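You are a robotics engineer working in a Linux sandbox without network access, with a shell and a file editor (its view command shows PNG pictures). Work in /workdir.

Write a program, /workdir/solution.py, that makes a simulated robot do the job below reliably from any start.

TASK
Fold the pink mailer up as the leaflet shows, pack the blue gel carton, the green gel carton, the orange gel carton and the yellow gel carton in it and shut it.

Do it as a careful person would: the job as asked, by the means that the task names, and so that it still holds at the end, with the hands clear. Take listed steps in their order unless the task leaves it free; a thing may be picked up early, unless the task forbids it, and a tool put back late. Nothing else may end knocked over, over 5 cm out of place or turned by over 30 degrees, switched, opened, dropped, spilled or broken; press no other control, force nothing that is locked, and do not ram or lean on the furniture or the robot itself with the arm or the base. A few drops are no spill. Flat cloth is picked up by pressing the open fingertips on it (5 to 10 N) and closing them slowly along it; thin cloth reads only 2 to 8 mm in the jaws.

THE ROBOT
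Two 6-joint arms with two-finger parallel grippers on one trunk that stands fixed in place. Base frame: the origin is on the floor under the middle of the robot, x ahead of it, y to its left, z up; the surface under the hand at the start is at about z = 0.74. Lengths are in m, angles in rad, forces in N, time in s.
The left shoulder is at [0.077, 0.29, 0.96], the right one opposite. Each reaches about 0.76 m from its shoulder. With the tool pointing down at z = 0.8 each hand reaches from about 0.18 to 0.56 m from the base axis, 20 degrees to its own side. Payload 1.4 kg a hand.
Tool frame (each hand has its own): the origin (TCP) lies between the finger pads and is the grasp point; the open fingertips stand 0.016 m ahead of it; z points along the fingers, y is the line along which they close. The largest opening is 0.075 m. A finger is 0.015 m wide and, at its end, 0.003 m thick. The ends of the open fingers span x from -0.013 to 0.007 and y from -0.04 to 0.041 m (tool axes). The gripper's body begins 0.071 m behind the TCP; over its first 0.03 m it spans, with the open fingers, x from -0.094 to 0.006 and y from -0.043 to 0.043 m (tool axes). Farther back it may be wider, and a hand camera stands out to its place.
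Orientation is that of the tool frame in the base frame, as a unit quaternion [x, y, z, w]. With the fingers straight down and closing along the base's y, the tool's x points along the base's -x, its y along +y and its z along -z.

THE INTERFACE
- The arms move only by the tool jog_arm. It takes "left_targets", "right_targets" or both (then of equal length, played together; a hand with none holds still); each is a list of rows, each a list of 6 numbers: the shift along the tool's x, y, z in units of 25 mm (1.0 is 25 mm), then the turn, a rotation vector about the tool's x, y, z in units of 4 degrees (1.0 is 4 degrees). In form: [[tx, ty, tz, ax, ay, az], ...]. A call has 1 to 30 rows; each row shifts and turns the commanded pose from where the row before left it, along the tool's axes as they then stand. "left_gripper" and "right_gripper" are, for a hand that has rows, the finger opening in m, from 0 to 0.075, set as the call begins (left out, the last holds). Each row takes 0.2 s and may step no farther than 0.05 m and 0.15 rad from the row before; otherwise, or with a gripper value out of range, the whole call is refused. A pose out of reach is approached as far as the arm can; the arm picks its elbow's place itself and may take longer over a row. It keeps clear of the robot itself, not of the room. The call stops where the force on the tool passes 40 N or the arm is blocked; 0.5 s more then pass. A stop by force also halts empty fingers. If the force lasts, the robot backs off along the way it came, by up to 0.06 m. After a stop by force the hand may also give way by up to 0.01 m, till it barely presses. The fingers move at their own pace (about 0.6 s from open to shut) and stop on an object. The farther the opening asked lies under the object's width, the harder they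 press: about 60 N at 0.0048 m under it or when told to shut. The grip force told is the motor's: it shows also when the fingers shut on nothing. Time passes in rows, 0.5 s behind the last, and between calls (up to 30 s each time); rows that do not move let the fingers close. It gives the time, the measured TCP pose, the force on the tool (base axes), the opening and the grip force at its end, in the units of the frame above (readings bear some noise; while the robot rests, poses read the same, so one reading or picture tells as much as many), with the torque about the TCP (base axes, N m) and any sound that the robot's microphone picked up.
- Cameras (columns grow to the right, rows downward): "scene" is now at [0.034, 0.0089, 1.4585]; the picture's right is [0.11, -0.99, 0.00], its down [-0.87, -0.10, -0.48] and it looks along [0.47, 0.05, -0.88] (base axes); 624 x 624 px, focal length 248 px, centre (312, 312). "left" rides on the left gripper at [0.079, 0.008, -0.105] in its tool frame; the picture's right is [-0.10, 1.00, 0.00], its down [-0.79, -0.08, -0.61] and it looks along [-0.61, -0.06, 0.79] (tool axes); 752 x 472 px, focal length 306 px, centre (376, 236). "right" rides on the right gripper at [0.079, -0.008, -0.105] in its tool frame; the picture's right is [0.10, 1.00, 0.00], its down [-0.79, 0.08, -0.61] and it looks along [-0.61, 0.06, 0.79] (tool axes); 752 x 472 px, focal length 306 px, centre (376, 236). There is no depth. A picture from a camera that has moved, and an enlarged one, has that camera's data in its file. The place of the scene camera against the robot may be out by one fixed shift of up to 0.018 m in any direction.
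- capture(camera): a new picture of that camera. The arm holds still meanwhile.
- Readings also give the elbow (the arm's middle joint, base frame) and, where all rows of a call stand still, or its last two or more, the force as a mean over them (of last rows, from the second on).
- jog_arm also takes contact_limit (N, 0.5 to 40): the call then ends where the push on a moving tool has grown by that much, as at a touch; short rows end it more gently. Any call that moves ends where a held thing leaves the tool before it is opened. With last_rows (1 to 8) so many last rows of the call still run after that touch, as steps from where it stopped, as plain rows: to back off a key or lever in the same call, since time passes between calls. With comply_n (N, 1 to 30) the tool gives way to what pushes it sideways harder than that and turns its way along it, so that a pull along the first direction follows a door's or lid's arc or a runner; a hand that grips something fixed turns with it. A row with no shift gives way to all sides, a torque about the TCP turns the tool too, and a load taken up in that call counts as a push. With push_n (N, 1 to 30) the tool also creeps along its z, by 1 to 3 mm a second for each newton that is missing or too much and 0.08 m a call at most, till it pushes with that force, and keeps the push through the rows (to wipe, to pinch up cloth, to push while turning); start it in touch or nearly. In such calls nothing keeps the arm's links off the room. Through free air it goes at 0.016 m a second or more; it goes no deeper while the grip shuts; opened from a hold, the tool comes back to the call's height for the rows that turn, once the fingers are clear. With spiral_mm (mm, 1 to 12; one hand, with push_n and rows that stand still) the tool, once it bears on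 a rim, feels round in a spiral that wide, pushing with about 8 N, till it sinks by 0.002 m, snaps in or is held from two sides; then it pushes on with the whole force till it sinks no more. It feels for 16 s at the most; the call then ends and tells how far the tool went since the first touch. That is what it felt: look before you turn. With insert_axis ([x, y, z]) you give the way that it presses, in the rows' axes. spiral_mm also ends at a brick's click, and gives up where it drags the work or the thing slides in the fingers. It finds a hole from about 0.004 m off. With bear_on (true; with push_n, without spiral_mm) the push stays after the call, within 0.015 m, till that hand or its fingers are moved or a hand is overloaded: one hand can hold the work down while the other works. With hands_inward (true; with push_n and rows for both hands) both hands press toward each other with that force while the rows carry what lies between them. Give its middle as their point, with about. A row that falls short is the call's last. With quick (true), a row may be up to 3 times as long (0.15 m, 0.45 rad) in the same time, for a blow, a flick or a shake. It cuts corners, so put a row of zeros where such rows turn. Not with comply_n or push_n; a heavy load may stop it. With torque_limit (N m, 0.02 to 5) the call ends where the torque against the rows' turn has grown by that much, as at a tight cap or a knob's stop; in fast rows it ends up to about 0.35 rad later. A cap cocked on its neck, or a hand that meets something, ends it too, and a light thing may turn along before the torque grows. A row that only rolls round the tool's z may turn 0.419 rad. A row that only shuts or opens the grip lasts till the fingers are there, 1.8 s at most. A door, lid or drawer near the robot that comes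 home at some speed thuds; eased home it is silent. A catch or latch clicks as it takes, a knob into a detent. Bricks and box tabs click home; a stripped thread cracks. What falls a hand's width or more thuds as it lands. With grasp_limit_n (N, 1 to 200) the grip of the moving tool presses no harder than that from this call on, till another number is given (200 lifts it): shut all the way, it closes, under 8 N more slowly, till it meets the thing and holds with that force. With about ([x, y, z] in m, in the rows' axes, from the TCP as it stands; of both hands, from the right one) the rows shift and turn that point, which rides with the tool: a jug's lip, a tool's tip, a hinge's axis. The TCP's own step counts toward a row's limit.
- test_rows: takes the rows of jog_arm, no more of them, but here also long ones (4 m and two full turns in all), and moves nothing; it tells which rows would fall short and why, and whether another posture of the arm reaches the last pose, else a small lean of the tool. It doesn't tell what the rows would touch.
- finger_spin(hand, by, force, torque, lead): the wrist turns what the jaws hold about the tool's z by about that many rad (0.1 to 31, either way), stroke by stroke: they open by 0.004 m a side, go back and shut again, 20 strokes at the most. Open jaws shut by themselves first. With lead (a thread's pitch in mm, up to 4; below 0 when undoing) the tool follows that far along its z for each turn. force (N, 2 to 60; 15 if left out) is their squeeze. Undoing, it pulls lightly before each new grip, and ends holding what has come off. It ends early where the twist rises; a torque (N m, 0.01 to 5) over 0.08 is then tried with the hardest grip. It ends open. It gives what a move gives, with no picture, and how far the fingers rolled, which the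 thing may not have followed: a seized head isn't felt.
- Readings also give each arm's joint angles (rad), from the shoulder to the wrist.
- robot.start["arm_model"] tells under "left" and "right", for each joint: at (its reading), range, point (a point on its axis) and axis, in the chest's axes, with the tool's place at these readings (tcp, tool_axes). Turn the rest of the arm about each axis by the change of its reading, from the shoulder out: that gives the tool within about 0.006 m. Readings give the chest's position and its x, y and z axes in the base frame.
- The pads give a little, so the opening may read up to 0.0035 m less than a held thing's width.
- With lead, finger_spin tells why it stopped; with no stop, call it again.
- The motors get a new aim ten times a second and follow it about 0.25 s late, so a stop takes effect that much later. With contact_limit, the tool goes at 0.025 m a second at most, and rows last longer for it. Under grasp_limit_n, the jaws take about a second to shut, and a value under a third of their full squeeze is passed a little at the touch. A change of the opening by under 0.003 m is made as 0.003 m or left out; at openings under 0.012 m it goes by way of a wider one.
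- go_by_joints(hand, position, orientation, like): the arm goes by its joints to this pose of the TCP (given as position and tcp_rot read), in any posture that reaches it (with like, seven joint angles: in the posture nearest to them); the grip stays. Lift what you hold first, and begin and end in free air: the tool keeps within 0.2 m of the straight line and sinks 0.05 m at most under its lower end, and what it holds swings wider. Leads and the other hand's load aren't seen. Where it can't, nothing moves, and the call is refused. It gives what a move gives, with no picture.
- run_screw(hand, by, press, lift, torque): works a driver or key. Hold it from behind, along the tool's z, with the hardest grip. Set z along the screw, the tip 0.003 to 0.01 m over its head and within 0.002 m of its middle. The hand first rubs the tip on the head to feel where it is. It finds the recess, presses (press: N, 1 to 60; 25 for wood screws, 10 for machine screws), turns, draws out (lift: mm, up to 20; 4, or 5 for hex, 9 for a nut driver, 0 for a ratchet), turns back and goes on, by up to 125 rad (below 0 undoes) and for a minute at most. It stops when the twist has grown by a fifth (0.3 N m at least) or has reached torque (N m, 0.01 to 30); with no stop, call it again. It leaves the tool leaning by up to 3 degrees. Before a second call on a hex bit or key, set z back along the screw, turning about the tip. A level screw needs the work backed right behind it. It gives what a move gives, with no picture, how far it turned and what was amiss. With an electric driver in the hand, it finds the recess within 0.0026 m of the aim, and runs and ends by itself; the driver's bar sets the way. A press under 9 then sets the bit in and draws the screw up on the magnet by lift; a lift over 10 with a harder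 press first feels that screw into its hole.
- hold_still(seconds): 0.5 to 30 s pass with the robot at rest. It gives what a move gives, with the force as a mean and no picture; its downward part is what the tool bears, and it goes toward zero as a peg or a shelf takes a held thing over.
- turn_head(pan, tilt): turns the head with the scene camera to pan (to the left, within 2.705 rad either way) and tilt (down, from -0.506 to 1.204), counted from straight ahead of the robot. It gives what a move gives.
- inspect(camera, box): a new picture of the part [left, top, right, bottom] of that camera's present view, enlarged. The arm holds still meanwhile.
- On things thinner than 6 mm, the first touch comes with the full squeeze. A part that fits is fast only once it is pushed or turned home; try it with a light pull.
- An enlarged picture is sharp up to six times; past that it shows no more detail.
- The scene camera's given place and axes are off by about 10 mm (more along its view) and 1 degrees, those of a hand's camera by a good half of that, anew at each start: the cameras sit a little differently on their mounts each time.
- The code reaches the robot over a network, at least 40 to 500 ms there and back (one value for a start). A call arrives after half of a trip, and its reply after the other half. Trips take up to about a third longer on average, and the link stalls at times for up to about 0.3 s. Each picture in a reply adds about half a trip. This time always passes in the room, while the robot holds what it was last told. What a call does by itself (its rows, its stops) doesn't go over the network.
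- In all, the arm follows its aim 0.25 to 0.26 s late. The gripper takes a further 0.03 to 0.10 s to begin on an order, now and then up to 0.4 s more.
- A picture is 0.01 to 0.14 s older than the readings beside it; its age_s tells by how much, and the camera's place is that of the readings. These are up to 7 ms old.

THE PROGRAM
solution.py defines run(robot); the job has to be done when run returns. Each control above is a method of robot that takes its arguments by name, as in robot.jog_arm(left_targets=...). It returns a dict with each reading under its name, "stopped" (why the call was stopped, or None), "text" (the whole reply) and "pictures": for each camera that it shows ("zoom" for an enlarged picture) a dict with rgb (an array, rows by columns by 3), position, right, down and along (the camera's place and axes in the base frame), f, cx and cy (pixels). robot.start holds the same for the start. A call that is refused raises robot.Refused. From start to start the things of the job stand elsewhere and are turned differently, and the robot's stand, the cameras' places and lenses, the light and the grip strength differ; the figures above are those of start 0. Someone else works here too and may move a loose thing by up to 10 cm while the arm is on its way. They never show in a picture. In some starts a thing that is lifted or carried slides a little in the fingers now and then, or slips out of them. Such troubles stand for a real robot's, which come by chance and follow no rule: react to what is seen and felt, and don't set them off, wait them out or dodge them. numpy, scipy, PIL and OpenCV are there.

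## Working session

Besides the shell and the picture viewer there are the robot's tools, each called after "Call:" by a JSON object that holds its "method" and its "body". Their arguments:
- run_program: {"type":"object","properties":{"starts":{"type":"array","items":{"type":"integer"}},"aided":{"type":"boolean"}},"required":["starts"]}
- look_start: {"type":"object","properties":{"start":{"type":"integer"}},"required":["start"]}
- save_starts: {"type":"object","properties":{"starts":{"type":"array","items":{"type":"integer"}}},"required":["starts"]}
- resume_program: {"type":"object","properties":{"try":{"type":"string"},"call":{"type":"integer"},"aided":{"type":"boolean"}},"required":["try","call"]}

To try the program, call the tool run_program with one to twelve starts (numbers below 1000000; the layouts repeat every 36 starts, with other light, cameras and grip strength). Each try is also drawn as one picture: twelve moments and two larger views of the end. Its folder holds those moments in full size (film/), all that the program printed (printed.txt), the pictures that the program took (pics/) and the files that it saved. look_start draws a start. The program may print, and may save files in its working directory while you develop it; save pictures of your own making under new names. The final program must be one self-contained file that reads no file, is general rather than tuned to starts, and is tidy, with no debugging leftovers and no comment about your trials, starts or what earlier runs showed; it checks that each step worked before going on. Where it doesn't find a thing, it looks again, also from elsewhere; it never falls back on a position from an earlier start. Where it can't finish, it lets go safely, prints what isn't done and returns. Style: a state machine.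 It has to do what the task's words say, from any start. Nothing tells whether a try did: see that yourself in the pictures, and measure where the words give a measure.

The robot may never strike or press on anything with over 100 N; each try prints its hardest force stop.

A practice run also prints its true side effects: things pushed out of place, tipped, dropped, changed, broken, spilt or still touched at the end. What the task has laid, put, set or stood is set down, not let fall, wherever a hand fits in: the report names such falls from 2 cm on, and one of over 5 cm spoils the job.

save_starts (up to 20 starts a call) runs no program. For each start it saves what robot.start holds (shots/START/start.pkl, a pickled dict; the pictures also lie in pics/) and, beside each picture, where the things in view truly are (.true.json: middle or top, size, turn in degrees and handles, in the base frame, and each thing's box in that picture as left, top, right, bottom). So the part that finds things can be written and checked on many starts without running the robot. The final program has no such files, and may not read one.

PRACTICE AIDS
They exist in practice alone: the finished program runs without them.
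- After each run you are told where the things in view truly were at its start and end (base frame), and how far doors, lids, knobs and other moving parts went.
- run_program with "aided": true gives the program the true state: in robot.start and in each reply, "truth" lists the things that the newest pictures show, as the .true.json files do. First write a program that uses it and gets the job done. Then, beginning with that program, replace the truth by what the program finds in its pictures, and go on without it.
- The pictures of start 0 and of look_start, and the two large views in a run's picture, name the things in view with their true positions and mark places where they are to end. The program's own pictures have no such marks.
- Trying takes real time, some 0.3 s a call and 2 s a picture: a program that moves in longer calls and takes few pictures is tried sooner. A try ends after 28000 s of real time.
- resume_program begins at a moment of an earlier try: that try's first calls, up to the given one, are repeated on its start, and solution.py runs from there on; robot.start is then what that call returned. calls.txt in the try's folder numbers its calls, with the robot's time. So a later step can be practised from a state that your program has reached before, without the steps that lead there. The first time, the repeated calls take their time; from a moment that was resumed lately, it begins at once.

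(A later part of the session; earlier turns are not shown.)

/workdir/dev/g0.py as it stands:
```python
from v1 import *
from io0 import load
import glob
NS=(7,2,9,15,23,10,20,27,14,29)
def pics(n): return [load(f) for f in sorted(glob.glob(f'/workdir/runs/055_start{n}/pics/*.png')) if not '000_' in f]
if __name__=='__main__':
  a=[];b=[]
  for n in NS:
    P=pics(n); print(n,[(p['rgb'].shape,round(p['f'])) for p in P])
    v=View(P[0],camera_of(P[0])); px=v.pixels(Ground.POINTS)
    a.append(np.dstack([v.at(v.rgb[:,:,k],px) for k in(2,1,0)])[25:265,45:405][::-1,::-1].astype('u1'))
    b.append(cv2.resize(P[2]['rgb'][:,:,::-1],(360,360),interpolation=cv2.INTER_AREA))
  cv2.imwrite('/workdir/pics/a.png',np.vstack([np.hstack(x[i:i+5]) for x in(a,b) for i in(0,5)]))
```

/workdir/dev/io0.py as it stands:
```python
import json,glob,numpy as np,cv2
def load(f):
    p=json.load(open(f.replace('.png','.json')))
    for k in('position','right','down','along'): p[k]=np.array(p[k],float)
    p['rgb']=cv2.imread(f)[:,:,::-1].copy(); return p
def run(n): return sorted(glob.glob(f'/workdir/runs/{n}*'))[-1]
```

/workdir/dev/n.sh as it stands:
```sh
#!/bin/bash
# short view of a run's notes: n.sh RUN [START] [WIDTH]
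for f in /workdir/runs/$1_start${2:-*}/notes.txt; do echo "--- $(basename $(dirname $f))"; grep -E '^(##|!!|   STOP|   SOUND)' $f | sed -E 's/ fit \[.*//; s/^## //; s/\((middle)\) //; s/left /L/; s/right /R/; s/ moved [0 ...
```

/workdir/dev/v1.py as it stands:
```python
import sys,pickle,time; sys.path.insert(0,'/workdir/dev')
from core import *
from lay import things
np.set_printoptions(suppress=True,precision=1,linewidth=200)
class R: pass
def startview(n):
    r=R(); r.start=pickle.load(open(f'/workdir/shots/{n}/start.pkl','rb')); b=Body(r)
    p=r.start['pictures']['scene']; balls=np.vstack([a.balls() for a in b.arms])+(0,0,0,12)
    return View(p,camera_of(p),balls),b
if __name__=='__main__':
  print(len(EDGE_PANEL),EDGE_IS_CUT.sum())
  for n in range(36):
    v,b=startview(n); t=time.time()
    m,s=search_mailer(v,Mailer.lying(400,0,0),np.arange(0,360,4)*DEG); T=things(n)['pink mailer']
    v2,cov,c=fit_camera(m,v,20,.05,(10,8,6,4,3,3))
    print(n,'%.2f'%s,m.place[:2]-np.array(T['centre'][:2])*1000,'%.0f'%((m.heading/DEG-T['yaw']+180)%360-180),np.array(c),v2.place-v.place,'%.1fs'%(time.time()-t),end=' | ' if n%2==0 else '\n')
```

```bash
cd /workdir && cat src/52_find_card.py; for s in 4 9; do dev/n.sh 078 $s 130; done
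```

```text
# ---------------------------------------------------------------- finding the mailer in pictures

NAMES = list(PANELS)
OUTLINE, RIM, STEP = range(3)
CORNERS = np.array([panel.outline[np.arange(11) % len(panel.outline)] for panel in PANELS.values()])


def edge_samples():
    """Points round each panel, off the thumb notch and the tabs: panel, point, outward way, and whether it is cut there."""
    flat, samples = Mailer(np.zeros(3), np.eye(3)), []
    for index, (name, panel) in enumerate(PANELS.items()):
        for a, b, normal in zip(panel.outline, np.roll(panel.outline, -1, 0), panel.normals):
            count = int(np.linalg.norm(b - a) / 5)
            for point in a + np.outer((np.arange(count) + 0.5) / max(count, 1), b - a):
                u, v = abs(point[:2])
                if not (name == 'front' and u < 14 and v > 100 or u > 238 and 20 < v < 51):
                    samples.append((index, point, normal))
    panels, points, normals = map(np.array, zip(*samples))
    return panels, points, normals, np.min([flat.distance(name, points + normals) for name in PANELS], axis=0) > 0.1 - BOARD / 2


EDGE_PANEL, EDGE_POINT, EDGE_NORMAL, EDGE_IS_CUT = edge_samples()


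def frames_of(mailer):
    return [np.array(part) for part in zip(*(mailer.frames[name] for name in NAMES))]


def corners_of(mailer):
    origins, axes = frames_of(mailer)
    return origins[:, None] + CORNERS @ np.swapaxes(axes, 1, 2)


def card_depth(mailer, eye, rays):
    """How many of their lengths some rays go before they meet the card; infinite where they miss it."""
    corners, normals = corners_of(mailer) - eye, frames_of(mailer)[1][:, :, 2]
    offsets = (corners[:, 0] * normals).sum(1)[:, None]
    fences = cross(corners[:, :-1], corners[:, 1:]) * np.sign(offsets)[:, :, None]
    inside = (fences.astype('f4') @ rays.T.astype('f4')).min(1) > 0
    return np.where(inside, abs(offsets / (normals @ rays.T + 1e-12)), np.inf).min(0)


def edge_marks(mailer, view, folded, samples=slice(None)):
    """The samples at which an edge should show in a view: their panels, flat points, pixels, outward ways there and kinds.

    On the outline the pink ends. A folded mailer also has rims, where the cut face shows, and steps from pink to pink.
    """
    panels, flat, normals, cut = (part[samples] for part in (EDGE_PANEL, EDGE_POINT, EDGE_NORMAL, EDGE_IS_CUT))
    origins, axes = (part[panels] for part in frames_of(mailer))
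    middles, out, face = origins + apply(axes, flat), apply(axes, normals), axes[:, :, 2]
    sight = unit(middles - view.place)
    facing, leaving = (sight * face).sum(1), (sight * out).sum(1)
    rim = folded & cut & (leaving < -0.55)
    lift = -np.sign(facing) * np.where(cut | (leaving > 0), 1, -1) * ~rim * BOARD / 2
    points = middles + lift[:, None] * face
    pixels, along, outward = view.pixels(np.array([points, points + cross(face, out), points + out]))
    along, outward = along - pixels, outward - pixels
    normals = unit(along[:, ::-1] * (1, -1))
    normals *= np.where((normals * outward).sum(1) < 0, -1, 1)[:, None]
    beside = view.rays(pixels + (2 + 3 * np.linalg.norm(along, axis=1, keepdims=True)) * normals)
    own, beyond = card_depth(mailer, view.place, np.vstack([points - view.place, beside])).reshape(2, -1)
    kinds = np.where(rim, RIM, np.where(np.isinf(beyond), OUTLINE, STEP))
    step = folded & cut & (beyond > (points - view.place) @ view.axes[:, 2] + 12)
    good = (rim | (abs(facing) > 0.12) & ((kinds == OUTLINE) | step)) & (own > 1) & (view.at(view.open, pixels) > 0.99)
    return panels[good], (flat + np.outer(lift, UP))[good], pixels[good], normals[good], kinds[good]


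def edge_strengths(view, pixels, normals, kinds, reach):
    """Steps across some marks, and how plainly their kind of edge shows at each; it counts as found from 1 on."""
    steps = np.arange(-reach - 4, reach + 4.1, 0.5)
    lines = pixels[:, None] + steps[:, None] * normals[:, None]
    pink, red, light, rough, clear = (view.at(layer, lines) for layer in (view.pink, view.red, view.light, view.rough, view.open))
    fall = pink[:, 4:-8] - pink[:, 8:-4]
    band = np.minimum(red[:, :-12], red[:, 12:]) - red[:, 6:-6] + rough[:, 6:-6] - np.maximum(rough[:, :-12], rough[:, 12:])
    change = abs(fall) + abs(light[:, 4:-8] - light[:, 8:-4])
    strengths = np.choose(kinds[:, None], [fall / 0.1, band / 0.06, change / 0.1])
    return steps[6:-6], strengths * (np.minimum(clear[:, 4:-8], clear[:, 8:-4]) > 0.99)


def strongest(response, steps, reach):
    """For each row the place and height of its highest peak, with a liking for near ones."""
    peaks = (response[:, 1:-1] >= response[:, :-2]) & (response[:, 1:-1] >= response[:, 2:])
    best = 1 + (peaks * response[:, 1:-1] * np.exp(-0.5 * (steps[1:-1] / reach) ** 2)).argmax(1)
    before, peak, after = (response[np.arange(len(best)), best + k] for k in (-1, 0, 1))
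    shift = 0.25 * (after - before) / np.maximum(2 * peak - before - after, 1e-6)
    return steps[best] + shift, peak * peaks[np.arange(len(best)), best - 1]


def measure_edges(mailer, view, reach, folded=False):
    """Where the edge does lie near each mark: panel, flat point, outward way, place along that way, and if found."""
    panels, points, pixels, normals, kinds = edge_marks(mailer, view, folded)
    steps, strengths = edge_strengths(view, pixels, normals, kinds, reach)
    shift, height = strongest(strengths, steps, reach)
    return panels, points, normals, (pixels * normals).sum(1) + shift, height > 1


def agreement(mailer, view, reach=5):
    """How many marks of the outline have an edge nearby, and how many don't."""
    found = measure_edges(mailer, view, reach)[-1]
    return found.sum(), (~found).sum()


def fit_edges(model, spread, reaches, folded=False):
    """Fit the numbers of a model, which gives the mailer and the views, to the card's edges.

    Gives the numbers, their covariance, and how many of the marks lie on an edge and how many don't.
    """
    spread = np.asarray(spread, float)
    x = np.zeros(len(spread))

    def misses(numbers):
        mailer, views = model(numbers * spread)
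        origins, axes = frames_of(mailer)
        return np.concatenate([(view.pixels(origins[panels] + apply(axes[panels], points)) * normals).sum(1) - targets
                               for view, (panels, points, normals, targets, _) in zip(views, marks)])

    for reach in reaches:
        mailer, views = model(x * spread)
        marks = [measure_edges(mailer, view, reach, folded) for view in views]
        found, miss, start, scale = np.concatenate([mark[-1] for mark in marks]), misses(x), x, max(reach / 4, 1.0)
        rates = np.array([misses(x + step) - miss for step in 1e-3 * np.eye(len(x))]).T / 1e-3
        for width in (2, 1.4, 1, 1):
            now = miss + rates @ (x - start)
            weights = found / (1 + (now / (width * scale)) ** 2) ** 2 / scale ** 2
            information = rates.T @ (weights[:, None] * rates) + np.eye(len(x))
            x = x - np.linalg.solve(information, rates.T @ (weights * now) + x)
    good = found & (abs(misses(x)) < 1.5)
    return x * spread, np.linalg.inv(information) * np.outer(spread, spread), (good.sum(), (~good).sum())


def pivot_of(place, axes):
    """The point about which a camera is taken to be turned; for a hand's camera it lies near the fingertips."""
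    return place + 130 * axes[..., 2]


def shifted(mailer, x):
    return Mailer.lying(*(mailer.place[:2] + x[:2]), mailer.heading + x[2], mailer.angles)


def fit_camera(mailer, view, spread, reaches, loose=1e-3):
    """The mailer and the view with its camera put where the outline shows it to be, and how well that is known."""
    pivot = pivot_of(view.place, view.axes)

    def model(x):
        rotation = turn(x[3:6])
        return shifted(mailer, x[6:]), [view.seen_from(pivot + x[:3] + rotation @ (view.place - pivot), rotation @ view.axes)]

    x, covariance, counts = fit_edges(model, np.r_[np.repeat(spread, 3), loose * np.array([50, 50, 0.1])], reaches)
    return model(x)[0], model(x)[1][0], covariance[:6, :6], counts


def search_mailer(view, mailer, turns):
    """The mailer shifted, and turned by one of some angles, so that its shape covers the pink of a wide view best."""
    pink, blue, light, clear = view.from_above(view.pink, view.blue, view.light, view.open)
    wood = (clear > 0.99) & (blue < np.percentile(blue[clear > 0.99], 12))
    least = np.median(pink[wood]) + np.interp(light, [5.25, 5.5], [0.3, 0.13])
    evidence = np.pad(np.clip((pink - least) / 0.08, -1, 1) * clear, 60).astype('f4')
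    best = -np.inf, mailer
    for angle in turns:
        tried = Mailer.lying(*mailer.place[:2], mailer.heading + angle, mailer.angles)
        shadow = view.on_level(corners_of(tried))
        away = np.r_[Ground.POINTS[137, 225, :2] - (shadow.min((0, 1)) + shadow.max((0, 1)))[:2] / 2, 0]
        shape = Ground.fill(shadow + away)[57:218, 145:306]
        scores = cv2.matchTemplate(evidence, (2.0 * shape - grown(shape, 8)).astype('f4'), cv2.TM_CCORR)
        cell = np.unravel_index(scores.argmax(), scores.shape)
        if scores[cell] / shape.sum() > best[0]:
            shift = away[:2] + Ground.CELL * (np.array(cell) + 20 - (137, 225))
            share = 1 - (corners_of(tried)[..., 2].mean() - TABLE) / (view.place[2] - TABLE)
            best = scores[cell] / shape.sum(), Mailer.lying(*(tried.place[:2] + share * shift), tried.heading, tried.angles)
    return best[1]
--- 078_start4
c75 drag to [362. 140.  30.] L 0.0 ->  | (332,160,27) moved 36
c95 drag to [358. 140.  30.] L 0.0 ->  | (349,142,30) moved 9
c114 drag to [360. 140.  30.] L 0.0 ->  | (349,142,30) moved 11
c133 drag to [360. 140.  30.] L 0.0 ->  | (350,142,30) moved 10
c152 drag to [360. 140.  30.] L 0.0 ->  | (351,142,30) moved 9
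c171 drag to [360. 140.  30.] L 0.0 ->  | (351,142,30) moved 9
c190 drag to [360. 140.  30.] L 0.0 ->  | (351,142,30) moved 9
c272 pry front L 0.3 -> F=24 | (351,141,30)
c291 fold front L 0.1 -> F=82 | (353,140,30)
c314 pry ear (Lback ear) L 0.2 -> LBE=25 | (353,140,30)
c333 drag to [280.  80.  20.] L 0.0 ->  | (283,82,20)
c364 raise back (Lback ear) LR 0.2 -> B=30 LBE=19 | (283,82,20)
c384 fold back (Rback ear) R 0.2 -> B=78 RBE=0 LBE=6 | (284,80,20)
c408 pry side (Rinner) R 0.2 -> Ri=19 | (284,80,20)
c429 drag to [380.  60.   0.] L 0.0 -> lid=-3 Rw=-6 Li=3 | (380,60,-0)
c452 pry side (Linner) L 0.1 -> Li=19 | (379,61,-0)
c492 fold ear (Rfront ear) RL 0.0 -> F=78 RFE=89 | (379,61,-1)
c534 fold ear (Lfront ear) LR 0.0 -> LFE=90 | (379,60,-0)
c579 fold ear (Rback ear) RL 0.0 -> B=72 RBE=93 | (379,60,-0)
c627 fold ear (Lback ear) LR 0.0 -> LBE=89 | (379,60,-0)
c676 lift side (right) RL 0.0 -> Ro=53 Ri=19 | (379,60,-0)
c695 curl side (right) R 0.1 -> Ro=45 Rt=45 Ri=16 | (378,61,-0)
   STOP stopped in row 1 (Rhand): the held thing Lthe tool; the commanded pose is now the measured one
   SOUND click, click
c760 roll first side (right) RL 0.2 -> F=87 B=91 Ro=90 Rt=81 Ri=99 | (379,62,-0)
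c811 lift side (left) LR 0.0 -> Lo=50 Li=24 | (379,62,-0)
c830 curl side (left) L 0.0 -> lid=-0 Lo=43 Lt=46 Li=20 | (377,62,-1)
   STOP stopped in row 1 (Lhand): the held thing left the tool; the commanded pose is now the measured one
   SOUND click, click
c875 roll side (left) LR 0.2 -> F=89 B=90 Lo=90 Lt=81 Li=99 | (378,62,-1)
c909 fold tuck RL 0.0 -> lid=-19 tuck=72 | (378,62,-1)
c955 fold wing (Rwing) RL 0.0 -> tuck=65 Rw=94 | (378,62,-1)
c1000 fold wing (Lwing) LR 0.0 -> Lw=91 | (378,62,-1)
c1029 fetch blue L 0.2 ->  | (378,62,-1)
c1060 pack blue L 0.0 ->  | (379,61,-1)
c1091 fetch green R 0.1 ->  | (379,61,-1)
c1122 pack green L 0.0 ->  | (379,61,-1)
c1166 fetch orange R 0.3 ->  | (379,61,-1)
c1197 pack orange R 0.0 ->  | (379,61,-1)
   STOP stopped in row 3 (Rhand): the arm was blocked (hand on something outside); the commanded pose is now the measured one
!! Trouble in pack: the arm was stopped: stopped in row 3 (Rhand): the arm was blocked (hand on something outside); the commanded 
c1220 pull yellow R 0.8 ->  | (379,61,-1)
   STOP stopped in row 3 (Rhand): the arm was blocked; the commanded pose is now the measured one
!! Trouble in pack: the arm was stopped: stopped in row 3 (Rhand): the arm was blocked; the commanded pose is now the measured one
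c1243 pull yellow R 0.7 ->  | (379,61,-1)
   STOP stopped in row 3 (Rhand): the arm was blocked; the commanded pose is now the measured one
!! Trouble in pack: the arm was stopped: stopped in row 3 (Rhand): the arm was blocked; the commanded pose is now the measured one
c1266 pull yellow R 0.6 ->  | (379,61,-1)
   STOP stopped in row 3 (Rhand): the arm was blocked (hand on something outside); the commanded pose is now the measured one
!! Trouble in pack: the arm was stopped: stopped in row 3 (Rhand): the arm was blocked (hand on something outside); the commanded 
c1289 pull yellow R 0.6 ->  | (379,61,-1)
c1319 fetch yellow R 0.5 ->  | (379,61,-1)
c1350 pack yellow R 0.0 ->  | (379,61,-1)
c1387 close R 0.1 -> lid=88 tuck=90 | (386,56,-1) moved 8
c1390 (look) ->  | (386,56,-1)
!! Done: the mailer is folded, packed and shut.
--- 078_start9
c77 drag to [340. 226.  56.] L 0.0 ->  | (348,267,55) moved 42
c158 pry front L 0.3 -> F=23 | (347,267,55)
c177 fold front L 0.0 -> F=84 | (355,266,55) moved 8
c198 pry ear (Lback ear) L 0.2 -> LBE=-0 | (356,266,55)
c221 pry ear (Lback ear) L 0.2 -> LBE=25 | (356,265,55)
c240 drag to [300. 160.  20.] L 0.0 ->  | (305,163,20) moved 6
c271 raise back (Lback ear) LR 0.2 -> B=30 LBE=28 | (305,163,20) ERR LBE=6
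!! Trouble in fold_walls: the fingers missed the card
c286 fold back (Lback ear) L 0.2 -> B=30 LBE=21 | (312,150,17) moved 15 pos [-9. -2.]
!! Trouble in fold_walls: the mailer has been moved
c295 fold back (Lback ear) L 0.1 ->  | (312,150,17) pos [-9. -2.]
!! Trouble in fold_walls: the fingers missed the card
c310 fold back (Lback ear) L 0.1 -> B=30 LBE=21 | (313,146,16) pos [-10.  -2.]
!! Trouble in fold_walls: the fingers missed the card
c324 fold back (Lback ear) L 0.1 -> B=30 RBE=3 LBE=22 | (313,143,16) pos [-10.  -2.]
!! Trouble in fold_walls: the fingers missed the card
c336 fold back (Lback ear) L 0.1 -> B=30 LBE=22 | (313,142,16) pos [-11.  -2.]
!! Trouble in fold_walls: the fingers missed the card
c351 fold back (Lback ear) L 0.1 -> B=30 LBE=22 | (313,140,16) pos [-11.  -2.]
!! Trouble in fold_walls: fold back (Lback ear) did not work
!! Not done: stopped in fold_walls; the mailer is not shut; cartons not packed: blue, green, orange, yellow.
```

```bash
cd /workdir && ls runs/078_start7 runs/078_start7/film | head -40; dev/n.sh 078 7 130 | sed -n '28,80p'; grep -n -A6 '== pull' runs/078_start7/notes.txt | head -30 | cut -c1-170
```

```text
runs/078_start7:
calls.txt
film
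film.png
meta.pkl
notes.txt
pics
printed.txt
solution.py

runs/078_start7/film:
00_0s.png
01_155s.png
02_514s.png
03_908s.png
04_1483s.png
05_1863s.png
06_2300s.png
07_2472s.png
08_2627s.png
09_2736s.png
10_2801s.png
11_2898s.png
c912 fold wing (Rwing) RL 0.4 -> Rw=83 Lw=91 | (368,27,15) moved 12
c934 pull blue R 0.0 -> lid=5 | (368,27,15)
c958 pull blue R 0.0 ->  | (368,27,15)
c978 pull blue R 0.0 ->  | (368,27,15)
!! Trouble in pack: no free path for the arm
c1011 pack blue R 0.2 ->  | (368,27,15)
c1036 pull green R 0.0 -> tuck=72 | (368,27,15)
c1061 pull green R 0.0 ->  | (368,27,15)
c1086 pull green R 0.0 ->  | (368,27,15)
c1111 pull green R 0.0 ->  | (368,27,15)
c1136 pull green R 0.0 ->  | (368,27,15)
!! Trouble in pack: pull the green carton did not work
!! Not done: stopped in pack; the mailer is not shut; cartons not packed: green, orange, yellow.
322:== pull blue R 0.0 t2299
323-   tip [470.2 -78.1  42.6] z [ -0.  -0. -10.] x [-10.  -0.   0.]
324-   carton [ 412.6 -459.   766. ] hand [-5.3 -0.4] 0 true [-0.8 -4. ] 0
325-   check 274 4
326- pushed  r c929 gap 0.0 lag -2 2 -11 rot 0 -0 0 F 0 0 -1 | RBE=90 Rw=82 | mv -0 -3 0 
327- dragged r c931 gap 0.0 lag -5 -1 -5 rot -0 0 0 F 0 -0 4 |  | mv -0 -3 0 
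328-## c934 pull blue R 0.0 -> lid=5 | (368,27,15) moved 0 d0.05
329:== pull blue R 0.0 t2358
330-   tip [469.2 -77.9  42.6] z [  0.   0. -10.] x [-10.  -0.  -0.]
331-   carton [ 412.8 -458.   766. ] hand [-5.3  0.1] 0 true [-0.8 -3.8] -0
332-   check 277 2
333- pushed  r c953 gap 0.0 lag -1 2 -13 rot 0 -1 -0 F 1 0 1 | B=89 RBE=90 | mv -0 -3 0 
334- dragged r c955 gap 0.0 lag -5 -1 -5 rot -0 0 -0 F 0 -0 5 |  | mv -0 -3 0 
335-## c958 pull blue R 0.0 ->  | (368,27,15) moved 0 d0.06
336:== pull blue R 0.0 t2420
337-   tip [469.  -77.6  42.6] z [  0.   0. -10.] x [-10.  -0.  -0.]
338-   carton [ 413.  -457.6  766. ] hand [-5.  -0.3] 1 true [-1.2 -3.6] 0
339-   check 276 3
340- pushed  r c973 gap 0.0 lag -1 2 -10 rot 0 -1 -0 F 1 0 -1 | B=89 RBE=90 | mv -0 -3 0 
341- dragged r c975 gap 0.0 lag -3 -3 -6 rot -1 -0 -0 F 0 -0 5 |  | mv -0 -3 0 
342-## c978 pull blue R 0.0 ->  | (368,27,15) moved 0 d0.06
--
353:== pull green R 0.0 t2562
354-   tip [492.2 -11.1  42.6] z [  0.   0. -10.] x [-10.   0.  -0.]
355-   carton [ 482.3 -462.9  766. ] hand [-5.  -1.1] 1 true [ 0.5 -4.2] 0
356-   check 276 3
357- pushed  r c1031 gap 0.0 lag -0 2 -15 rot -0 -1 0 F 0 0 -2 | B=89 RBE=90 | mv 0 -3 0 
358- dragged r c1033 gap 0.0 lag -4 -2 -6 rot -1 0 0 F 0 0 3 |  | mv 0 -3 0 
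359-## c1036 pull green R 0.0 -> tuck=72 | (368,27,15) moved 0 d0.03
360:== pull green R 0.0 t2624
```

```bash
cd /workdir && cat dev/g2.py dev/s1.py dev/s3.py dev/mock.py | head -150
```

```text
from g0 import *
PARK=np.vstack([arm_balls(PARKED*(s,1,1,1,1,1),s,75) for s in(1,-1)])+(0,0,0,10)
def world(n,verbose=False):
    T=things(n); t=T['pink mailer']
    if n in NS: P=pics(n); v=View(P[0],camera_of(P[0]),PARK); z=View(P[1],camera_of(P[1]),PARK); z2=View(P[2],camera_of(P[2]),PARK)
    else: z=z2=v=startview(n)[0]
    m=Mailer.lying(t['centre'][0]*1000,t['centre'][1]*1000,t['yaw']*DEG)
    _,z,_,c=fit_camera(m,z,(20,DEG),(30,20,12,8,5,3,3) if n in NS else (12,8,5,3,3)); v=v.seen_from(z.place,z.axes); z2=z2.seen_from(z.place,z.axes)
    wood=wood_colour([v],m); out=''; cs=[]
    for col in COLOURS:
        tt=T.get(col+' gel carton')
        if not tt: continue
        cs.append(Block(np.array(tt['centre'])*1000,CARTON,tt['yaw']*DEG))
        for vv in (v,z2) if verbose else ():
            r=find_carton(vv,wood,col,TABLE+8,m)
            out+=' none' if not r else ' (%.0f,%.0f,%.0f°;%.1f)'%(*(r[0].middle-cs[-1].middle)[:2],(r[0].heading/DEG-tt['yaw']+90)%180-90,r[1])
    if verbose: print(n,wood.round(2).tolist(),out)
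    S=Table(); S.tray=tray=tray_under(cs); S.cartons=dict(zip(COLOURS,cs)); S.survey(v,wood,m); return v,m,cs,tray,S
if __name__=='__main__':
  ims=[]
  for n in NS:
    v,m,cs,tray,S=world(n); px=v.pixels(Ground.POINTS); bare,top,h=S.dbg
    im=np.dstack([v.at(v.rgb[:,:,k],px) for k in(2,1,0)])
    im[h>0]=im[h>0]*.4+np.c_[0*h[h>0],255-h[h>0]*.8,h[h>0]*.8]*.6
    im[top^grown(top,-1)]=(255,0,0); im[bare^grown(bare,-1)]=(255,255,0); t=Ground.fill([box_corners(tray)])>0; im[t^grown(t,-1)]=(255,0,255)
    ims.append(im[25:265,45:405][::-1,::-1].clip(0,255).astype('u1'))
  cv2.imwrite('/workdir/pics/a.png',np.vstack([np.hstack(ims[i:i+5]) for i in(0,5)]))
"offline: the whole folding sequence with nominal outcomes"
from g2 import *
CACHE={}
def opts(st,A):
    k=(st,tuple(round(v/DEG) for v in A.values()))
    if k not in CACHE: CACHE[k]=st.choices(A)
    return CACHE[k]
AB={'pry front':'pF','fold front':'fF','pry ear':'pE','raise back':'rB','fold back':'fB','pry side':'pS','fold ear':'E','lift side':'L','curl side':'C','roll first side':'R1','roll side':'R2','fold tuck':'T','fold wing':'W','close':'CL'}
def sim(n,until=None):
    v,m,cs,tray,S=world(n); tries=Counter(); seated=set(); out='%d (%.0f,%.0f,%.0f)'%(n,*m.place[:2],m.heading/DEG+90); t0=time.time(); drags=0
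    flat,raised=m.angles,{**m.angles,**Step('pry front').outcome()}; pry,fold=opts(Step('pry front'),flat),opts(Step('fold front'),raised)
    def cost_at(mailer):
        cost=plan_cost(best_plans(pry,mailer,S))
        return cost if cost>POOR_PLAN else max(cost,plan_cost(best_plans(fold,mailer.folded(raised),S)))
    for k in range(MOST_DRAGS):
        c0=cost_at(m)+(pose_distance(pose_of(m),HOME)>220 and not k)
        if c0<=GOOD_PLAN*(1+k/2): break
        r=Route(m,S,True); cell,c=r.find_place(cost_at)
        if not c<c0-.15: break
        try: dr=r.drag(cell)
        except Trouble: out+=' NOTOW to %s'%(POSES[cell]/(1,1,DEG)+(0,0,90)); break
        m=dr[1]; out+=' ~(%.0f,%.0f,%.0f)'%(*m.place[:2],m.heading/DEG+90)
    while True:
        d={k:a/DEG for k,a in m.angles.items()}
        steps=wall_steps(d,tries) or side_steps(d,tries,seated) or lid_steps(d,tries)
        if not steps or steps[0].kind==until: break
        ps=[(st,best_plans(opts(st,m.angles),m,S)) for st in steps]; st,p=min(ps,key=lambda x:plan_cost(x[1]))
        if plan_cost(p)>GOOD_PLAN*len(p or [1]):
            r=Route(m,S,True); t=time.time(); cell,c=r.find_place(lambda mm:plan_cost(best_plans([o for st2 in steps[:2] for o in opts(st2,m.angles)],mm,S))); dt=time.time()-t
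            if c<plan_cost(p)-0.15:
                try: dr=r.drag(cell); drags+=1
                except Trouble: dr=None
                if not dr or drags>12: out+=' NODRAG to %s'%(POSES[cell]/(1,1,DEG)+(0,0,90)); break
                m=dr[1]; out+=' >(%.0f,%.0f,%.0f)%s%s'%(*m.place[:2],m.heading/DEG+90,'',''); continue
            if not p: out+=' FAIL '+str(st); break
        out+=' %s%s'%(AB[st.kind],' rl'[st.side].strip())+('' if plan_cost(p)<.35*len(p) else '[%.1f]'%plan_cost(p))
        m=m.folded(st.outcome()); tries[st]+=1
        if st.kind=='fold back': m=m.folded({'front':80*DEG,'back':77*DEG,st.name:0.0}); tries[Step('fold front')]=3
        if 'roll' in st.kind: seated.add(st.side)
    print(out,'cpu %.0f'%(time.time()-t0),flush=True); return m,S
if __name__=='__main__':
    for n in eval(sys.argv[1]): sim(n,*sys.argv[2:])
"offline: packing"
from s1 import *
A=dict.fromkeys(PANELS,0.0)
for sd,nm in SIDES.items():
    for e in ear_names(sd)+[nm+' wing']: A[e]=89*DEG
    A.update(Step('roll side',sd).outcome())
A.update(Step('fold tuck').outcome())
def pk(n):
    v,m,cs,tray,S=world(n); m=Mailer.lying(380,100,-90*DEG,A); t0=time.time()
    out='%d'%n; place=0; m=Mailer.lying(380,60,-90*DEG,A)
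    for it in range(12):
        if not S.cartons: break
        c0=packing_cost(m,S,place)
        if c0>.5:
            cell,c=Route(m,S,not place).find_place(lambda mm:packing_cost(mm,S,place),30)
            if c<c0-.15: m=Mailer.lying(*POSES[cell],A); out+=' >(%.0f,%.0f,%.0f)%.1f'%(*m.place[:2],m.heading/DEG+90,c)
        try: kind,col,p=carton_plan(m,S,place)
        except Trouble as e: out+=' FAIL %s'%[b.middle[:2].round().tolist() for b in S.cartons.values()]; break
        out+=' %s%s%s%.1f'%(kind[:2],col[0],'LR'[p.side<0],p.cost); c=S.cartons[col]
        if kind=='pack': del S.cartons[col]; place+=1
        else: S.cartons[col]=p.track.facts['goal']; out+='(%.0f,%.0f)'%tuple(S.cartons[col].middle[:2])
    print(out,'close %.1f'%plan_cost(best_plans(opts(Step('close'),A),m,S)),'cpu %.0f'%(time.time()-t0),flush=True)
if __name__=='__main__':
    for n in eval(sys.argv[1]): pk(n)
"""dry run of solution.py against an ideal arm with no physics"""
import sys,pickle,runpy,copy,time,os; sys.path.insert(0,'/workdir/dev')
import json
from core import *
class Refused(Exception): pass
class Mock:
    Refused=Refused
    def __init__(s,n):
        s.start=pickle.load(open(f'/workdir/shots/{n}/start.pkl','rb'))
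        s.start['truth']=json.load(open(f'/workdir/shots/{n}/pics/000_scene.true.json'))['things']
        s.pose={h:[np.array(s.start[h+'_position'])*1000,Rotation.from_quat(s.start[h+'_tcp_rot']).as_matrix()] for h in('left','right')}
        s.q={h:joints_for(*s.pose[h],sd) for h,sd in(('left',1),('right',-1))}; s.gap={'left':.075,'right':.075}; s.t=0; s.calls=0
    def reply(s):
        r=dict(s.start); r.update(t=s.t,stopped=None,text=''); s.calls+=1
        for h,sd in(('left',1),('right',-1)):
            q=joints_for(*s.pose[h],sd); q=s.q[h]=np.clip(s.q[h],q-STICTION,q+STICTION); r[h+'_joint angles']=[-sd*q[0],q[1],0,q[2],q[3],np.pi/2+sd*q[4],-sd*q[5]]; r[h+'_finger_gap']=s.gap[h]
        return r
    def jog_arm(s,**k):
        for h,sd in(('left',1),('right',-1)):
            rows=k.get(h+'_targets') or []
            assert len(rows)<=30
            for r in np.array(rows):
                assert np.linalg.norm(r[:3])*25<=50 and np.linalg.norm(r[3:])*4*DEG<=0.15,r
                p,R=s.pose[h]; s.pose[h]=[p+R@r[:3]*25,R@turn(r[3:]*4*DEG)]
                q=joints_for(*s.pose[h],sd); s.q[h]=np.clip(s.q[h],q-STICTION,q+STICTION); assert joint_room(q)>-0.002 or (q[2]>0.26 and joint_room(np.r_[q[:2],1,q[3:]])>-0.002),(h,q)
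            if h+'_gripper' in k: s.gap[h]=k[h+'_gripper'] or 0.0027; assert 0<=s.gap[h]<=0.075
        s.t+=0.7+0.2*max(len(k.get(h+'_targets') or []) for h in s.gap); return s.reply()
    def go_by_joints(s,hand,position,orientation,like=None):
        s.pose[hand]=[np.array(position)*1000,Rotation.from_quat(orientation).as_matrix()]; return s.reply()
    def hold_still(s,seconds): s.t+=seconds; return s.reply()
    def turn_head(s,**k): return s.reply()
    def capture(s,camera): return dict(pictures={camera:s.start['pictures'][camera]},truth=s.start['truth'])
    def inspect(s,camera,box): return dict(pictures={'zoom':s.start['pictures'][camera]},truth=s.start['truth'])
if len(sys.argv)>2 and sys.argv[-1][0]=="@":
    POSE=[float(x) for x in sys.argv.pop()[1:].split(",")]; _i=Mock.__init__
    def _init(s,n):
        _i(s,n); s.start["truth"]=[t for t in s.start["truth"] if "pivot" not in t]
        for t in s.start["truth"]:
            if t["name"]=="pink mailer": t["centre"]=[POSE[0]/1000,POSE[1]/1000,.741]; t["yaw"]=POSE[2]-90
    Mock.__init__=_init
if __name__=='__main__':
    os.makedirs('/tmp/mock',exist_ok=True); os.chdir('/tmp/mock')
    for n in sys.argv[1:]:
        t=time.time(); r=Mock(int(n)); runpy.run_path('/workdir/solution.py')['run'](r); print('start',n,'sim',round(r.t),'calls',r.calls,'cpu',round(time.time()-t,1))
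```

```bash
cd /workdir && tail -n 2 runs/078_start*/printed.txt | cut -c1-150; cat dev/g0.py | head -40; ls shots | tr '\n' ' '; ls -la --time-style=full-iso runs/078_start*/notes.txt runs/078_start4/solution.py
```

```text
==> runs/078_start1/printed.txt <==
Not done: stopped in fold_walls; the mailer is not shut; cartons not packed: blue, green, orange, yellow.
t 571 cpu 67 mem 629

==> runs/078_start10/printed.txt <==

==> runs/078_start11/printed.txt <==

==> runs/078_start4/printed.txt <==
Done: the mailer is folded, packed and shut.
t 3002 cpu 294 mem 631

==> runs/078_start5/printed.txt <==
Not done: stopped in fold_walls; the mailer is not shut; cartons not packed: blue, green, orange, yellow.
t 1237 cpu 188 mem 639

==> runs/078_start7/printed.txt <==
Not done: stopped in pack; the mailer is not shut; cartons not packed: green, orange, yellow.
t 2898 cpu 297 mem 666

==> runs/078_start8/printed.txt <==
Done: the mailer is folded, packed and shut.
t 3016 cpu 111 mem 644

==> runs/078_start9/printed.txt <==
Not done: stopped in fold_walls; the mailer is not shut; cartons not packed: blue, green, orange, yellow.
t 664 cpu 62 mem 642
from v1 import *
from io0 import load
import glob
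NS=(7,2,9,15,23,10,20,27,14,29)
def pics(n): return [load(f) for f in sorted(glob.glob(f'/workdir/runs/055_start{n}/pics/*.png')) if not '000_' in f]
if __name__=='__main__':
  a=[];b=[]
  for n in NS:
    P=pics(n); print(n,[(p['rgb'].shape,round(p['f'])) for p in P])
    v=View(P[0],camera_of(P[0])); px=v.pixels(Ground.POINTS)
    a.append(np.dstack([v.at(v.rgb[:,:,k],px) for k in(2,1,0)])[25:265,45:405][::-1,::-1].astype('u1'))
    b.append(cv2.resize(P[2]['rgb'][:,:,::-1],(360,360),interpolation=cv2.INTER_AREA))
  cv2.imwrite('/workdir/pics/a.png',np.vstack([np.hstack(x[i:i+5]) for x in(a,b) for i in(0,5)]))
0 1 10 11 12 13 14 15 16 17 18 19 2 20 21 22 23 24 25 26 27 28 29 3 30 31 32 33 34 35 4 5 6 7 8 9 -rw-r--r-- 1 agent agent   4537 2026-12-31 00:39:07.800081606 +0000 runs/078_start1/notes.txt
-rw-r--r-- 1 agent agent    580 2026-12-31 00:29:46.315343613 +0000 runs/078_start10/notes.txt
-rw-r--r-- 1 agent agent   2625 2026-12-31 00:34:16.646302340 +0000 runs/078_start11/notes.txt
-rw-r--r-- 1 agent agent  30958 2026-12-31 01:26:50.556724583 +0000 runs/078_start4/notes.txt
-rw-r--r-- 1 agent agent 163052 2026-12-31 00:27:28.300589530 +0000 runs/078_start4/solution.py
-rw-r--r-- 1 agent agent  11748 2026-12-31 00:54:58.333560800 +0000 runs/078_start5/notes.txt
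-rw-r--r-- 1 agent agent  26487 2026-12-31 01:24:30.485140602 +0000 runs/078_start7/notes.txt
-rw-r--r-- 1 agent agent  40795 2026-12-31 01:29:40.831139760 +0000 runs/078_start8/notes.txt
-rw-r--r-- 1 agent agent   7171 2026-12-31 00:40:59.935639293 +0000 runs/078_start9/notes.txt
```

View /workdir/runs/078_start7/film/08_2627s.png

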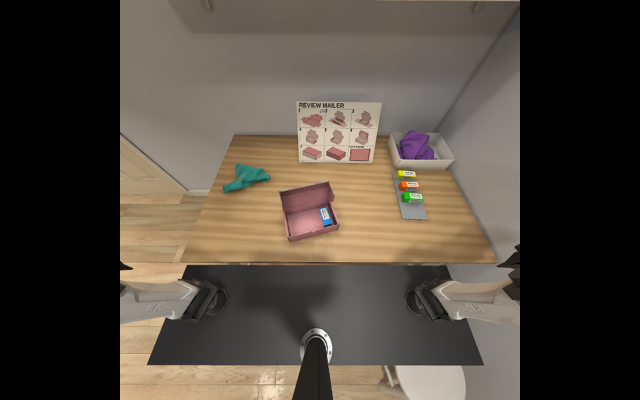

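```bash
cd /workdir && grep -n '' runs/078_start7/notes.txt | sed -n '272,321p' | cut -c1-190; dev/n.sh 078 5 120 | head -40
```

```text
272:   check 214 9
273: touch   l c812 gap 0.0 lag -1 -2 1 rot -0 0 -0 F -0 1 -2 | LFE=90 LBE=90 | mv -0 -2 1 
274: hold    l c813 gap 0.0 lag -0 -5 -2 rot -1 0 -1 F -0 1 -19 |  | mv -0 -2 1 
275: at 4    r c821 gap 0.0 lag -2 -3 -2 rot -1 -0 1 F -3 -1 1 | B=91 RBE=90 Rw=20 | mv -0 -2 1 
276: at 7    r c823 gap 0.0 lag 2 4 2 rot 1 -0 -0 F -5 -1 -1 | Rw=46 | mv -0 -2 1 
277: at 10   r c825 gap 0.0 lag 11 18 -1 rot 2 -2 -4 F -8 -1 -1 |  | mv -1 -2 1 
278: at 13   r c827 gap 0.0 lag 2 9 6 rot 2 0 -1 F -8 -3 -2 | lid=-2 Rw=36 | mv -6 -1 3 
279: held    r c833 gap 0.0 lag 1 7 5 rot 1 0 -1 F -10 -4 -5 |  | mv -6 -1 3 
280:!! Trouble in fold_lid: the arm was stopped: t: 2057.2
281:left_position: [0.3867, 0.1013, 0.7587]
282:left_tcp_rot: [0.439, 0.872, 0.127, 0.176]
283:left_wrist_force: [0.4, 0.4, 20.4]
284:left_ft_torque: [-0.04, 0.1, -0.04]
285:left_finger_gap: 0.0
286:left_finger_force: 36.7
287:left_joint angles: [0.717, 0.642, 0.0, 1.977, 0.23, 1.902, -0.265]
288:left_elbow: [0.194, 0.1831, 1.1711]
289:right_position: [0.4614, -0.0186, 0.8855]
290:right_tcp_rot: [-0.405, 0.681, 0.482, 0.373]
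291:right_wrist_force: [10.4, -4.0, 0.3]
292:right_ft_torque: [0.01, -0.11, -0.04]
293:right_finger_gap: 0.0
294:right_finger_force: 37.6
295:right_joint angles: [0.316, 0.606, 0.0, 1.944, -0.421, 0.508, -0.124]
296:right_elbow: [0.222, -0.2469, 1.177]
297:right hand out of reach, approached as far as the arm can: row 4 (row 4: the arm would meet the other arm; short by 0.005 m and 0.0 rad)
298:right joints allow a turn about the tool's z of: [0.0, -0.873]
299:chest position: [-0.0002, -0.0001, 0.9601]
300:chest axes: [[1.0, 0.0, 0.0002], [0.0, 1.0, 0.0002], [-0.0002, -0.0002, 1.0]]
301:head pan, tilt: [-0.002, 1.002]
302:## c845 fold wing (right wing) RL 0.1 -> lid=0 Rw=32 | (351,60,-24) moved 48 d0.06
303:== drag to [360.  20.  10.] L 0.0 t2094
304:   tip [ 73.1 -66.5  45.3] z [ 1.7  0.  -9.8] x [-9.8  0.  -1.7]
305:   check 50 12
306: pinch   l c858 gap 2.7 lag 0 -0 -1 rot -0 -0 -0 F 0 0 -3 | RBE=90 LFE=90 | mv 1 -3 1 
307: dragged l c863 gap 29.6 lag 1 -1 1 rot 0 -0 -0 F -0 0 0 |  | mv -1 -3 1 
308:## c867 drag to [360.  20.  10.] L 0.0 ->  | (358,20,10) moved 2 d0.05
309:== fold wing (right wing) RL 0.4 t2190
310:   tip [135.3  49.1 123.5] z [-5.9  0.  -8.1] x [-8.1 -0.   5.9]
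311:   tip [0.  0.  3.1] z [ 2.2  3.4 -9.1] x [-9.7  0.4 -2.2]
312:   check 234 3
313: touch   l c879 gap 0.0 lag 3 2 3 rot 0 -1 -0 F -0 0 -1 | LFE=90 LBE=90 | mv -1 -2 1 
314: hold    l c880 gap 0.0 lag 1 -2 -2 rot -0 -0 -1 F -0 0 -18 |  | mv -1 -2 1 
315: at 4    r c888 gap 0.0 lag -5 -5 -0 rot -1 1 0 F -2 -1 0 | RBE=90 Rw=64 | mv -1 -2 1 
316: at 7    r c890 gap 0.0 lag -2 1 2 rot 1 1 0 F -3 1 -1 | Rw=99 | mv -1 -2 1 
317: at 10   r c892 gap 0.0 lag 3 6 1 rot 2 -0 -0 F -3 2 -2 | B=89 lid=-6 Rw=136 | mv -1 -2 1 
318: at 11   r c893 gap 0.0 lag 2 2 -1 rot 0 -1 -1 F -2 1 -1 | tuck=36 Rw=148 | mv -1 -2 1 
319: held    r c899 gap 0.0 lag -0 1 -1 rot -0 0 0 F -1 0 0 |  | mv -1 -2 1 
320: at 14   r c902 gap 0.0 lag -0 -7 0 rot -2 1 0 F 1 1 -1 | Rw=85 | mv -1 -2 1 
321:## c912 fold wing (right wing) RL 0.4 -> Rw=83 Lw=91 | (368,27,15) moved 12 d0.03
--- 078_start5
c138 pry front L 0.3 -> F=22 | (312,94,65)
c157 fold front L 0.0 -> F=81 | (316,104,66) moved 11
c181 pry ear (Rback ear) L 0.3 -> RBE=26 | (317,104,66)
   STOP stopped in row 5 (Lhand): the arm was blocked; the commanded pose is now the measured one
!! Trouble in fold_walls: the arm was stopped: stopped in row 5 (Lhand): the arm was blocked; the commanded pose is now 
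c198 drag to [300. 160.  10.] L 0.0 -> tuck=66 RBE=30 Ro=11 Ri=-3 Rw=-4 LBE=3 Lo=4 Lw=-3 | (307,77,36) moved 29 d0.21 ER
!! Trouble in fold_walls: the fingers missed the card
c215 drag to [283. 133.  13.] L 0.1 -> RBE=34 Rw=-0 | (296,63,28) moved 18 ERR LFE=120 Lw=-5
   STOP stopped in row 4 (Lhand): the arm was blocked; the commanded pose is now the measured one
!! Trouble in fold_walls: the arm was stopped: stopped in row 4 (Lhand): the arm was blocked; the commanded pose is now 
c232 drag to [282. 130.  12.] L 0.5 -> F=90 B=55 lid=66 LBE=6 Lw=3 | (351,155,74) moved 108 d0.23 ERR B=53 lid=66 tuck=6
!! Trouble in fold_walls: the fingers missed the card
c253 drag to [380.  60.   0.] L 0.6 -> F=86 B=49 tuck=55 Ri=-7 Rw=-11 LBE=0 Lw=0 | (325,150,68) moved 27 d0.19 ERR B=48 
c271 drag to [380.  60.   0.] L 0.0 -> F=72 B=8 lid=-16 tuck=60 RBE=31 Ri=-10 Rw=15 LBE=8 Lo=11 Lw=-7 | (390,98,-0) move
c303 raise back (Rback ear) RL 0.2 -> F=70 B=21 lid=0 RFE=-15 RBE=32 Ro=2 Ri=-4 LBE=4 Lo=3 Lw=6 | (391,97,-1) ERR LFE=68
!! Trouble in fold_walls: the mailer has been moved
c312 raise back (Rback ear) RL 0.1 -> F=51 Ri=-0 Rw=10 LFE=6 Lw=10 | (390,97,-1) ERR LFE=74
!! Trouble in fold_walls: the fingers missed the card
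c325 fold front R 0.0 -> F=51 tuck=61 Rw=4 LFE=3 LBE=0 Lw=13 | (384,121,-16) moved 25 ERR LFE=72
!! Trouble in fold_walls: the fingers missed the card
c341 fold front R 0.0 -> F=72 B=11 tuck=0 Ro=3 Ri=3 Rw=0 LFE=0 Lw=3 | (358,138,-27) moved 31 d0.16 ERR F=23 LFE=69
c371 raise back (Rback ear) RL 0.1 -> F=67 B=19 RBE=20 Ro=0 LFE=8 Lw=0 | (357,140,-28) ERR F=16 LFE=75
c398 raise back (Rback ear) RL 0.1 -> F=71 B=10 lid=15 tuck=-3 RFE=-11 RBE=18 LFE=3 LBE=5 Lo=0 Lw=5 | (358,140,-29) d0.2
c429 raise back (Rback ear) RL 0.1 -> F=66 B=16 lid=4 RFE=-4 RBE=19 LFE=7 LBE=0 Li=13 | (355,141,-30) ERR F=15 LFE=70 Li
c460 raise back (Rback ear) RL 0.1 -> B=18 lid=0 tuck=-0 RBE=18 Rw=0 LFE=10 | (354,142,-32) ERR F=15 LFE=72 Li=13
!! Trouble in fold_walls: raise back (Rback ear) did not work
!! Not done: stopped in fold_walls; the mailer is not shut; cartons not packed: blue, green, orange, yellow.
```

```bash
cd /workdir && grep -n '' runs/078_start4/notes.txt | grep -A5 -E '== (pull|fetch yellow)' | cut -c1-170 | head -36; grep -A5 '== drag' runs/078_start4/notes.txt | head -30 | cut -c1-150
```

```text
389:== pull yellow R 0.8 t2606
390:   tip [177.4 384.5  44.2] z [ 0.   7.4 -6.7] x [-10.   0.  -0.]
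391:   carton [ 771.  -115.9  766. ] hand [-0.2 -3.8] -0 true [-2.8 -3.8] -1
392:   check 274 1
393:   STOP stopped in row 3 (right hand): the arm was blocked (hand on something outside); the commanded pose is now the measured one
394:!! Trouble in pack: the arm was stopped: stopped in row 3 (right hand): the arm was blocked (hand on something outside); the commanded pose is now the measured one
--
396:== pull yellow R 0.7 t2652
397:   tip [177.6 382.1  45.3] z [-2.2  7.1 -6.7] x [-9.7 -0.9  2.2]
398:   carton [ 768.6 -116.4  766. ] hand [-0.3 -2.9] -0 true [-3.1 -3.1] 0
399:   check 272 1
400:   STOP stopped in row 3 (right hand): the arm was blocked; the commanded pose is now the measured one
401:!! Trouble in pack: the arm was stopped: stopped in row 3 (right hand): the arm was blocked; the commanded pose is now the measured one
--
403:== pull yellow R 0.6 t2698
404:   tip [178.2 379.7  45.3] z [-2.2  7.1 -6.7] x [-9.7 -0.9  2.2]
405:   carton [ 766.3 -117.1  766. ] hand [ 0.3 -2.2] -0 true [-2.9 -3.6] -0
406:   check 273 1
407:   STOP stopped in row 3 (right hand): the arm was blocked; the commanded pose is now the measured one
408:!! Trouble in pack: the arm was stopped: stopped in row 3 (right hand): the arm was blocked; the commanded pose is now the measured one
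--
410:== pull yellow R 0.6 t2744
411:   tip [178.8 377.5  45.3] z [-2.2  7.1 -6.7] x [-9.7 -0.9  2.2]
412:   carton [ 764.1 -117.8  766. ] hand [ 0.6 -2.1] -0 true [-3.8 -3.5] 0
413:   check 272 1
414:   STOP stopped in row 3 (right hand): the arm was blocked (hand on something outside); the commanded pose is now the measured one
415:!! Trouble in pack: the arm was stopped: stopped in row 3 (right hand): the arm was blocked (hand on something outside); the commanded pose is now the measured one
--
417:== fetch yellow R 0.5 t2789
418:   tip [185.2 364.2  72.9] z [-2.   7.5 -6.3] x [ 4.9 -4.8 -7.3]
419:   carton [ 762.1 -118.2  766. ] hand [ 2.  -1.5] -0 true [-3.6 -3.1] -1
420:   check 273 1
421: grip    r c1305 gap 35.2 lag -2 -1 -3 rot 0 1 0 F 0 -3 3 | B=89 lid=-17 Rt=80 Rw=92 | mv 1 -2 -0 
422:   check 273 1
== drag to [362. 140.  30.] L 0.0 t103
   tip [-122.   205.     1.4] z [  0.   0. -10.] x [-10.  -0.  -0.]
   check 201 2
 pushed  l c70 gap 0.0 lag 2 1 0 rot 0 -0 -0 F 3 1 -8 |  | mv 45 23 -19 
 dragged l c72 gap 0.0 lag -1 1 1 rot 0 0 0 F 0 -0 -1 |  | mv -33 -15 -4 
## c75 drag to [362. 140.  30.] L 0.0 ->  | (332,160,27) moved 36 d0.00
== drag to [358. 140.  30.] L 0.0 t156
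   tip [140.   -0.    1.4] z [  0.   0. -10.] x [-10.  -0.  -0.]
   check 60 1
 pushed  l c90 gap 0.0 lag 0 -1 1 rot -0 0 -0 F 4 3 -10 |  | mv 24 8 2 
 dragged l c92 gap 0.0 lag -1 -2 2 rot -1 0 -0 F 0 0 -2 |  | mv -6 -6 -1 
## c95 drag to [358. 140.  30.] L 0.0 ->  | (349,142,30) moved 9 d0.01
== drag to [360. 140.  30.] L 0.0 t199
   tip [  0.  -20.    1.4] z [  0.   0. -10.] x [-10.  -0.  -0.]
   check 128 2
 pushed  l c109 gap 0.0 lag -7 -7 0 rot -2 2 0 F 3 3 -10 |  | mv 0 0 -1 
 dragged l c111 gap 0.0 lag -7 -7 1 rot -2 2 0 F 1 1 -2 |  | mv -7 -8 -1 
## c114 drag to [360. 140.  30.] L 0.0 ->  | (349,142,30) moved 11 d0.01
== drag to [360. 140.  30.] L 0.0 t239
   tip [  0.  -20.    1.4] z [  0.   0. -10.] x [-10.   0.  -0.]
   check 126 2
 pushed  l c128 gap 0.0 lag -6 -6 0 rot -2 2 -0 F 2 3 -10 |  | mv 0 0 -1 
 dragged l c130 gap 0.0 lag -6 -6 1 rot -2 2 0 F 0 1 -3 |  | mv -7 -8 -1 
## c133 drag to [360. 140.  30.] L 0.0 ->  | (350,142,30) moved 10 d0.01
== drag to [360. 140.  30.] L 0.0 t278
   tip [  0.  -20.    1.4] z [  0.   0. -10.] x [-10.   0.  -0.]
   check 126 2
 pushed  l c147 gap 0.0 lag -6 -6 0 rot -1 2 -0 F 2 3 -10 |  | mv 0 0 -1 
 dragged l c149 gap 0.0 lag -1 -2 2 rot -1 1 0 F -0 1 -3 |  | mv -5 -6 -1 
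## c152 drag to [360. 140.  30.] L 0.0 ->  | (351,142,30) moved 9 d0.01
```

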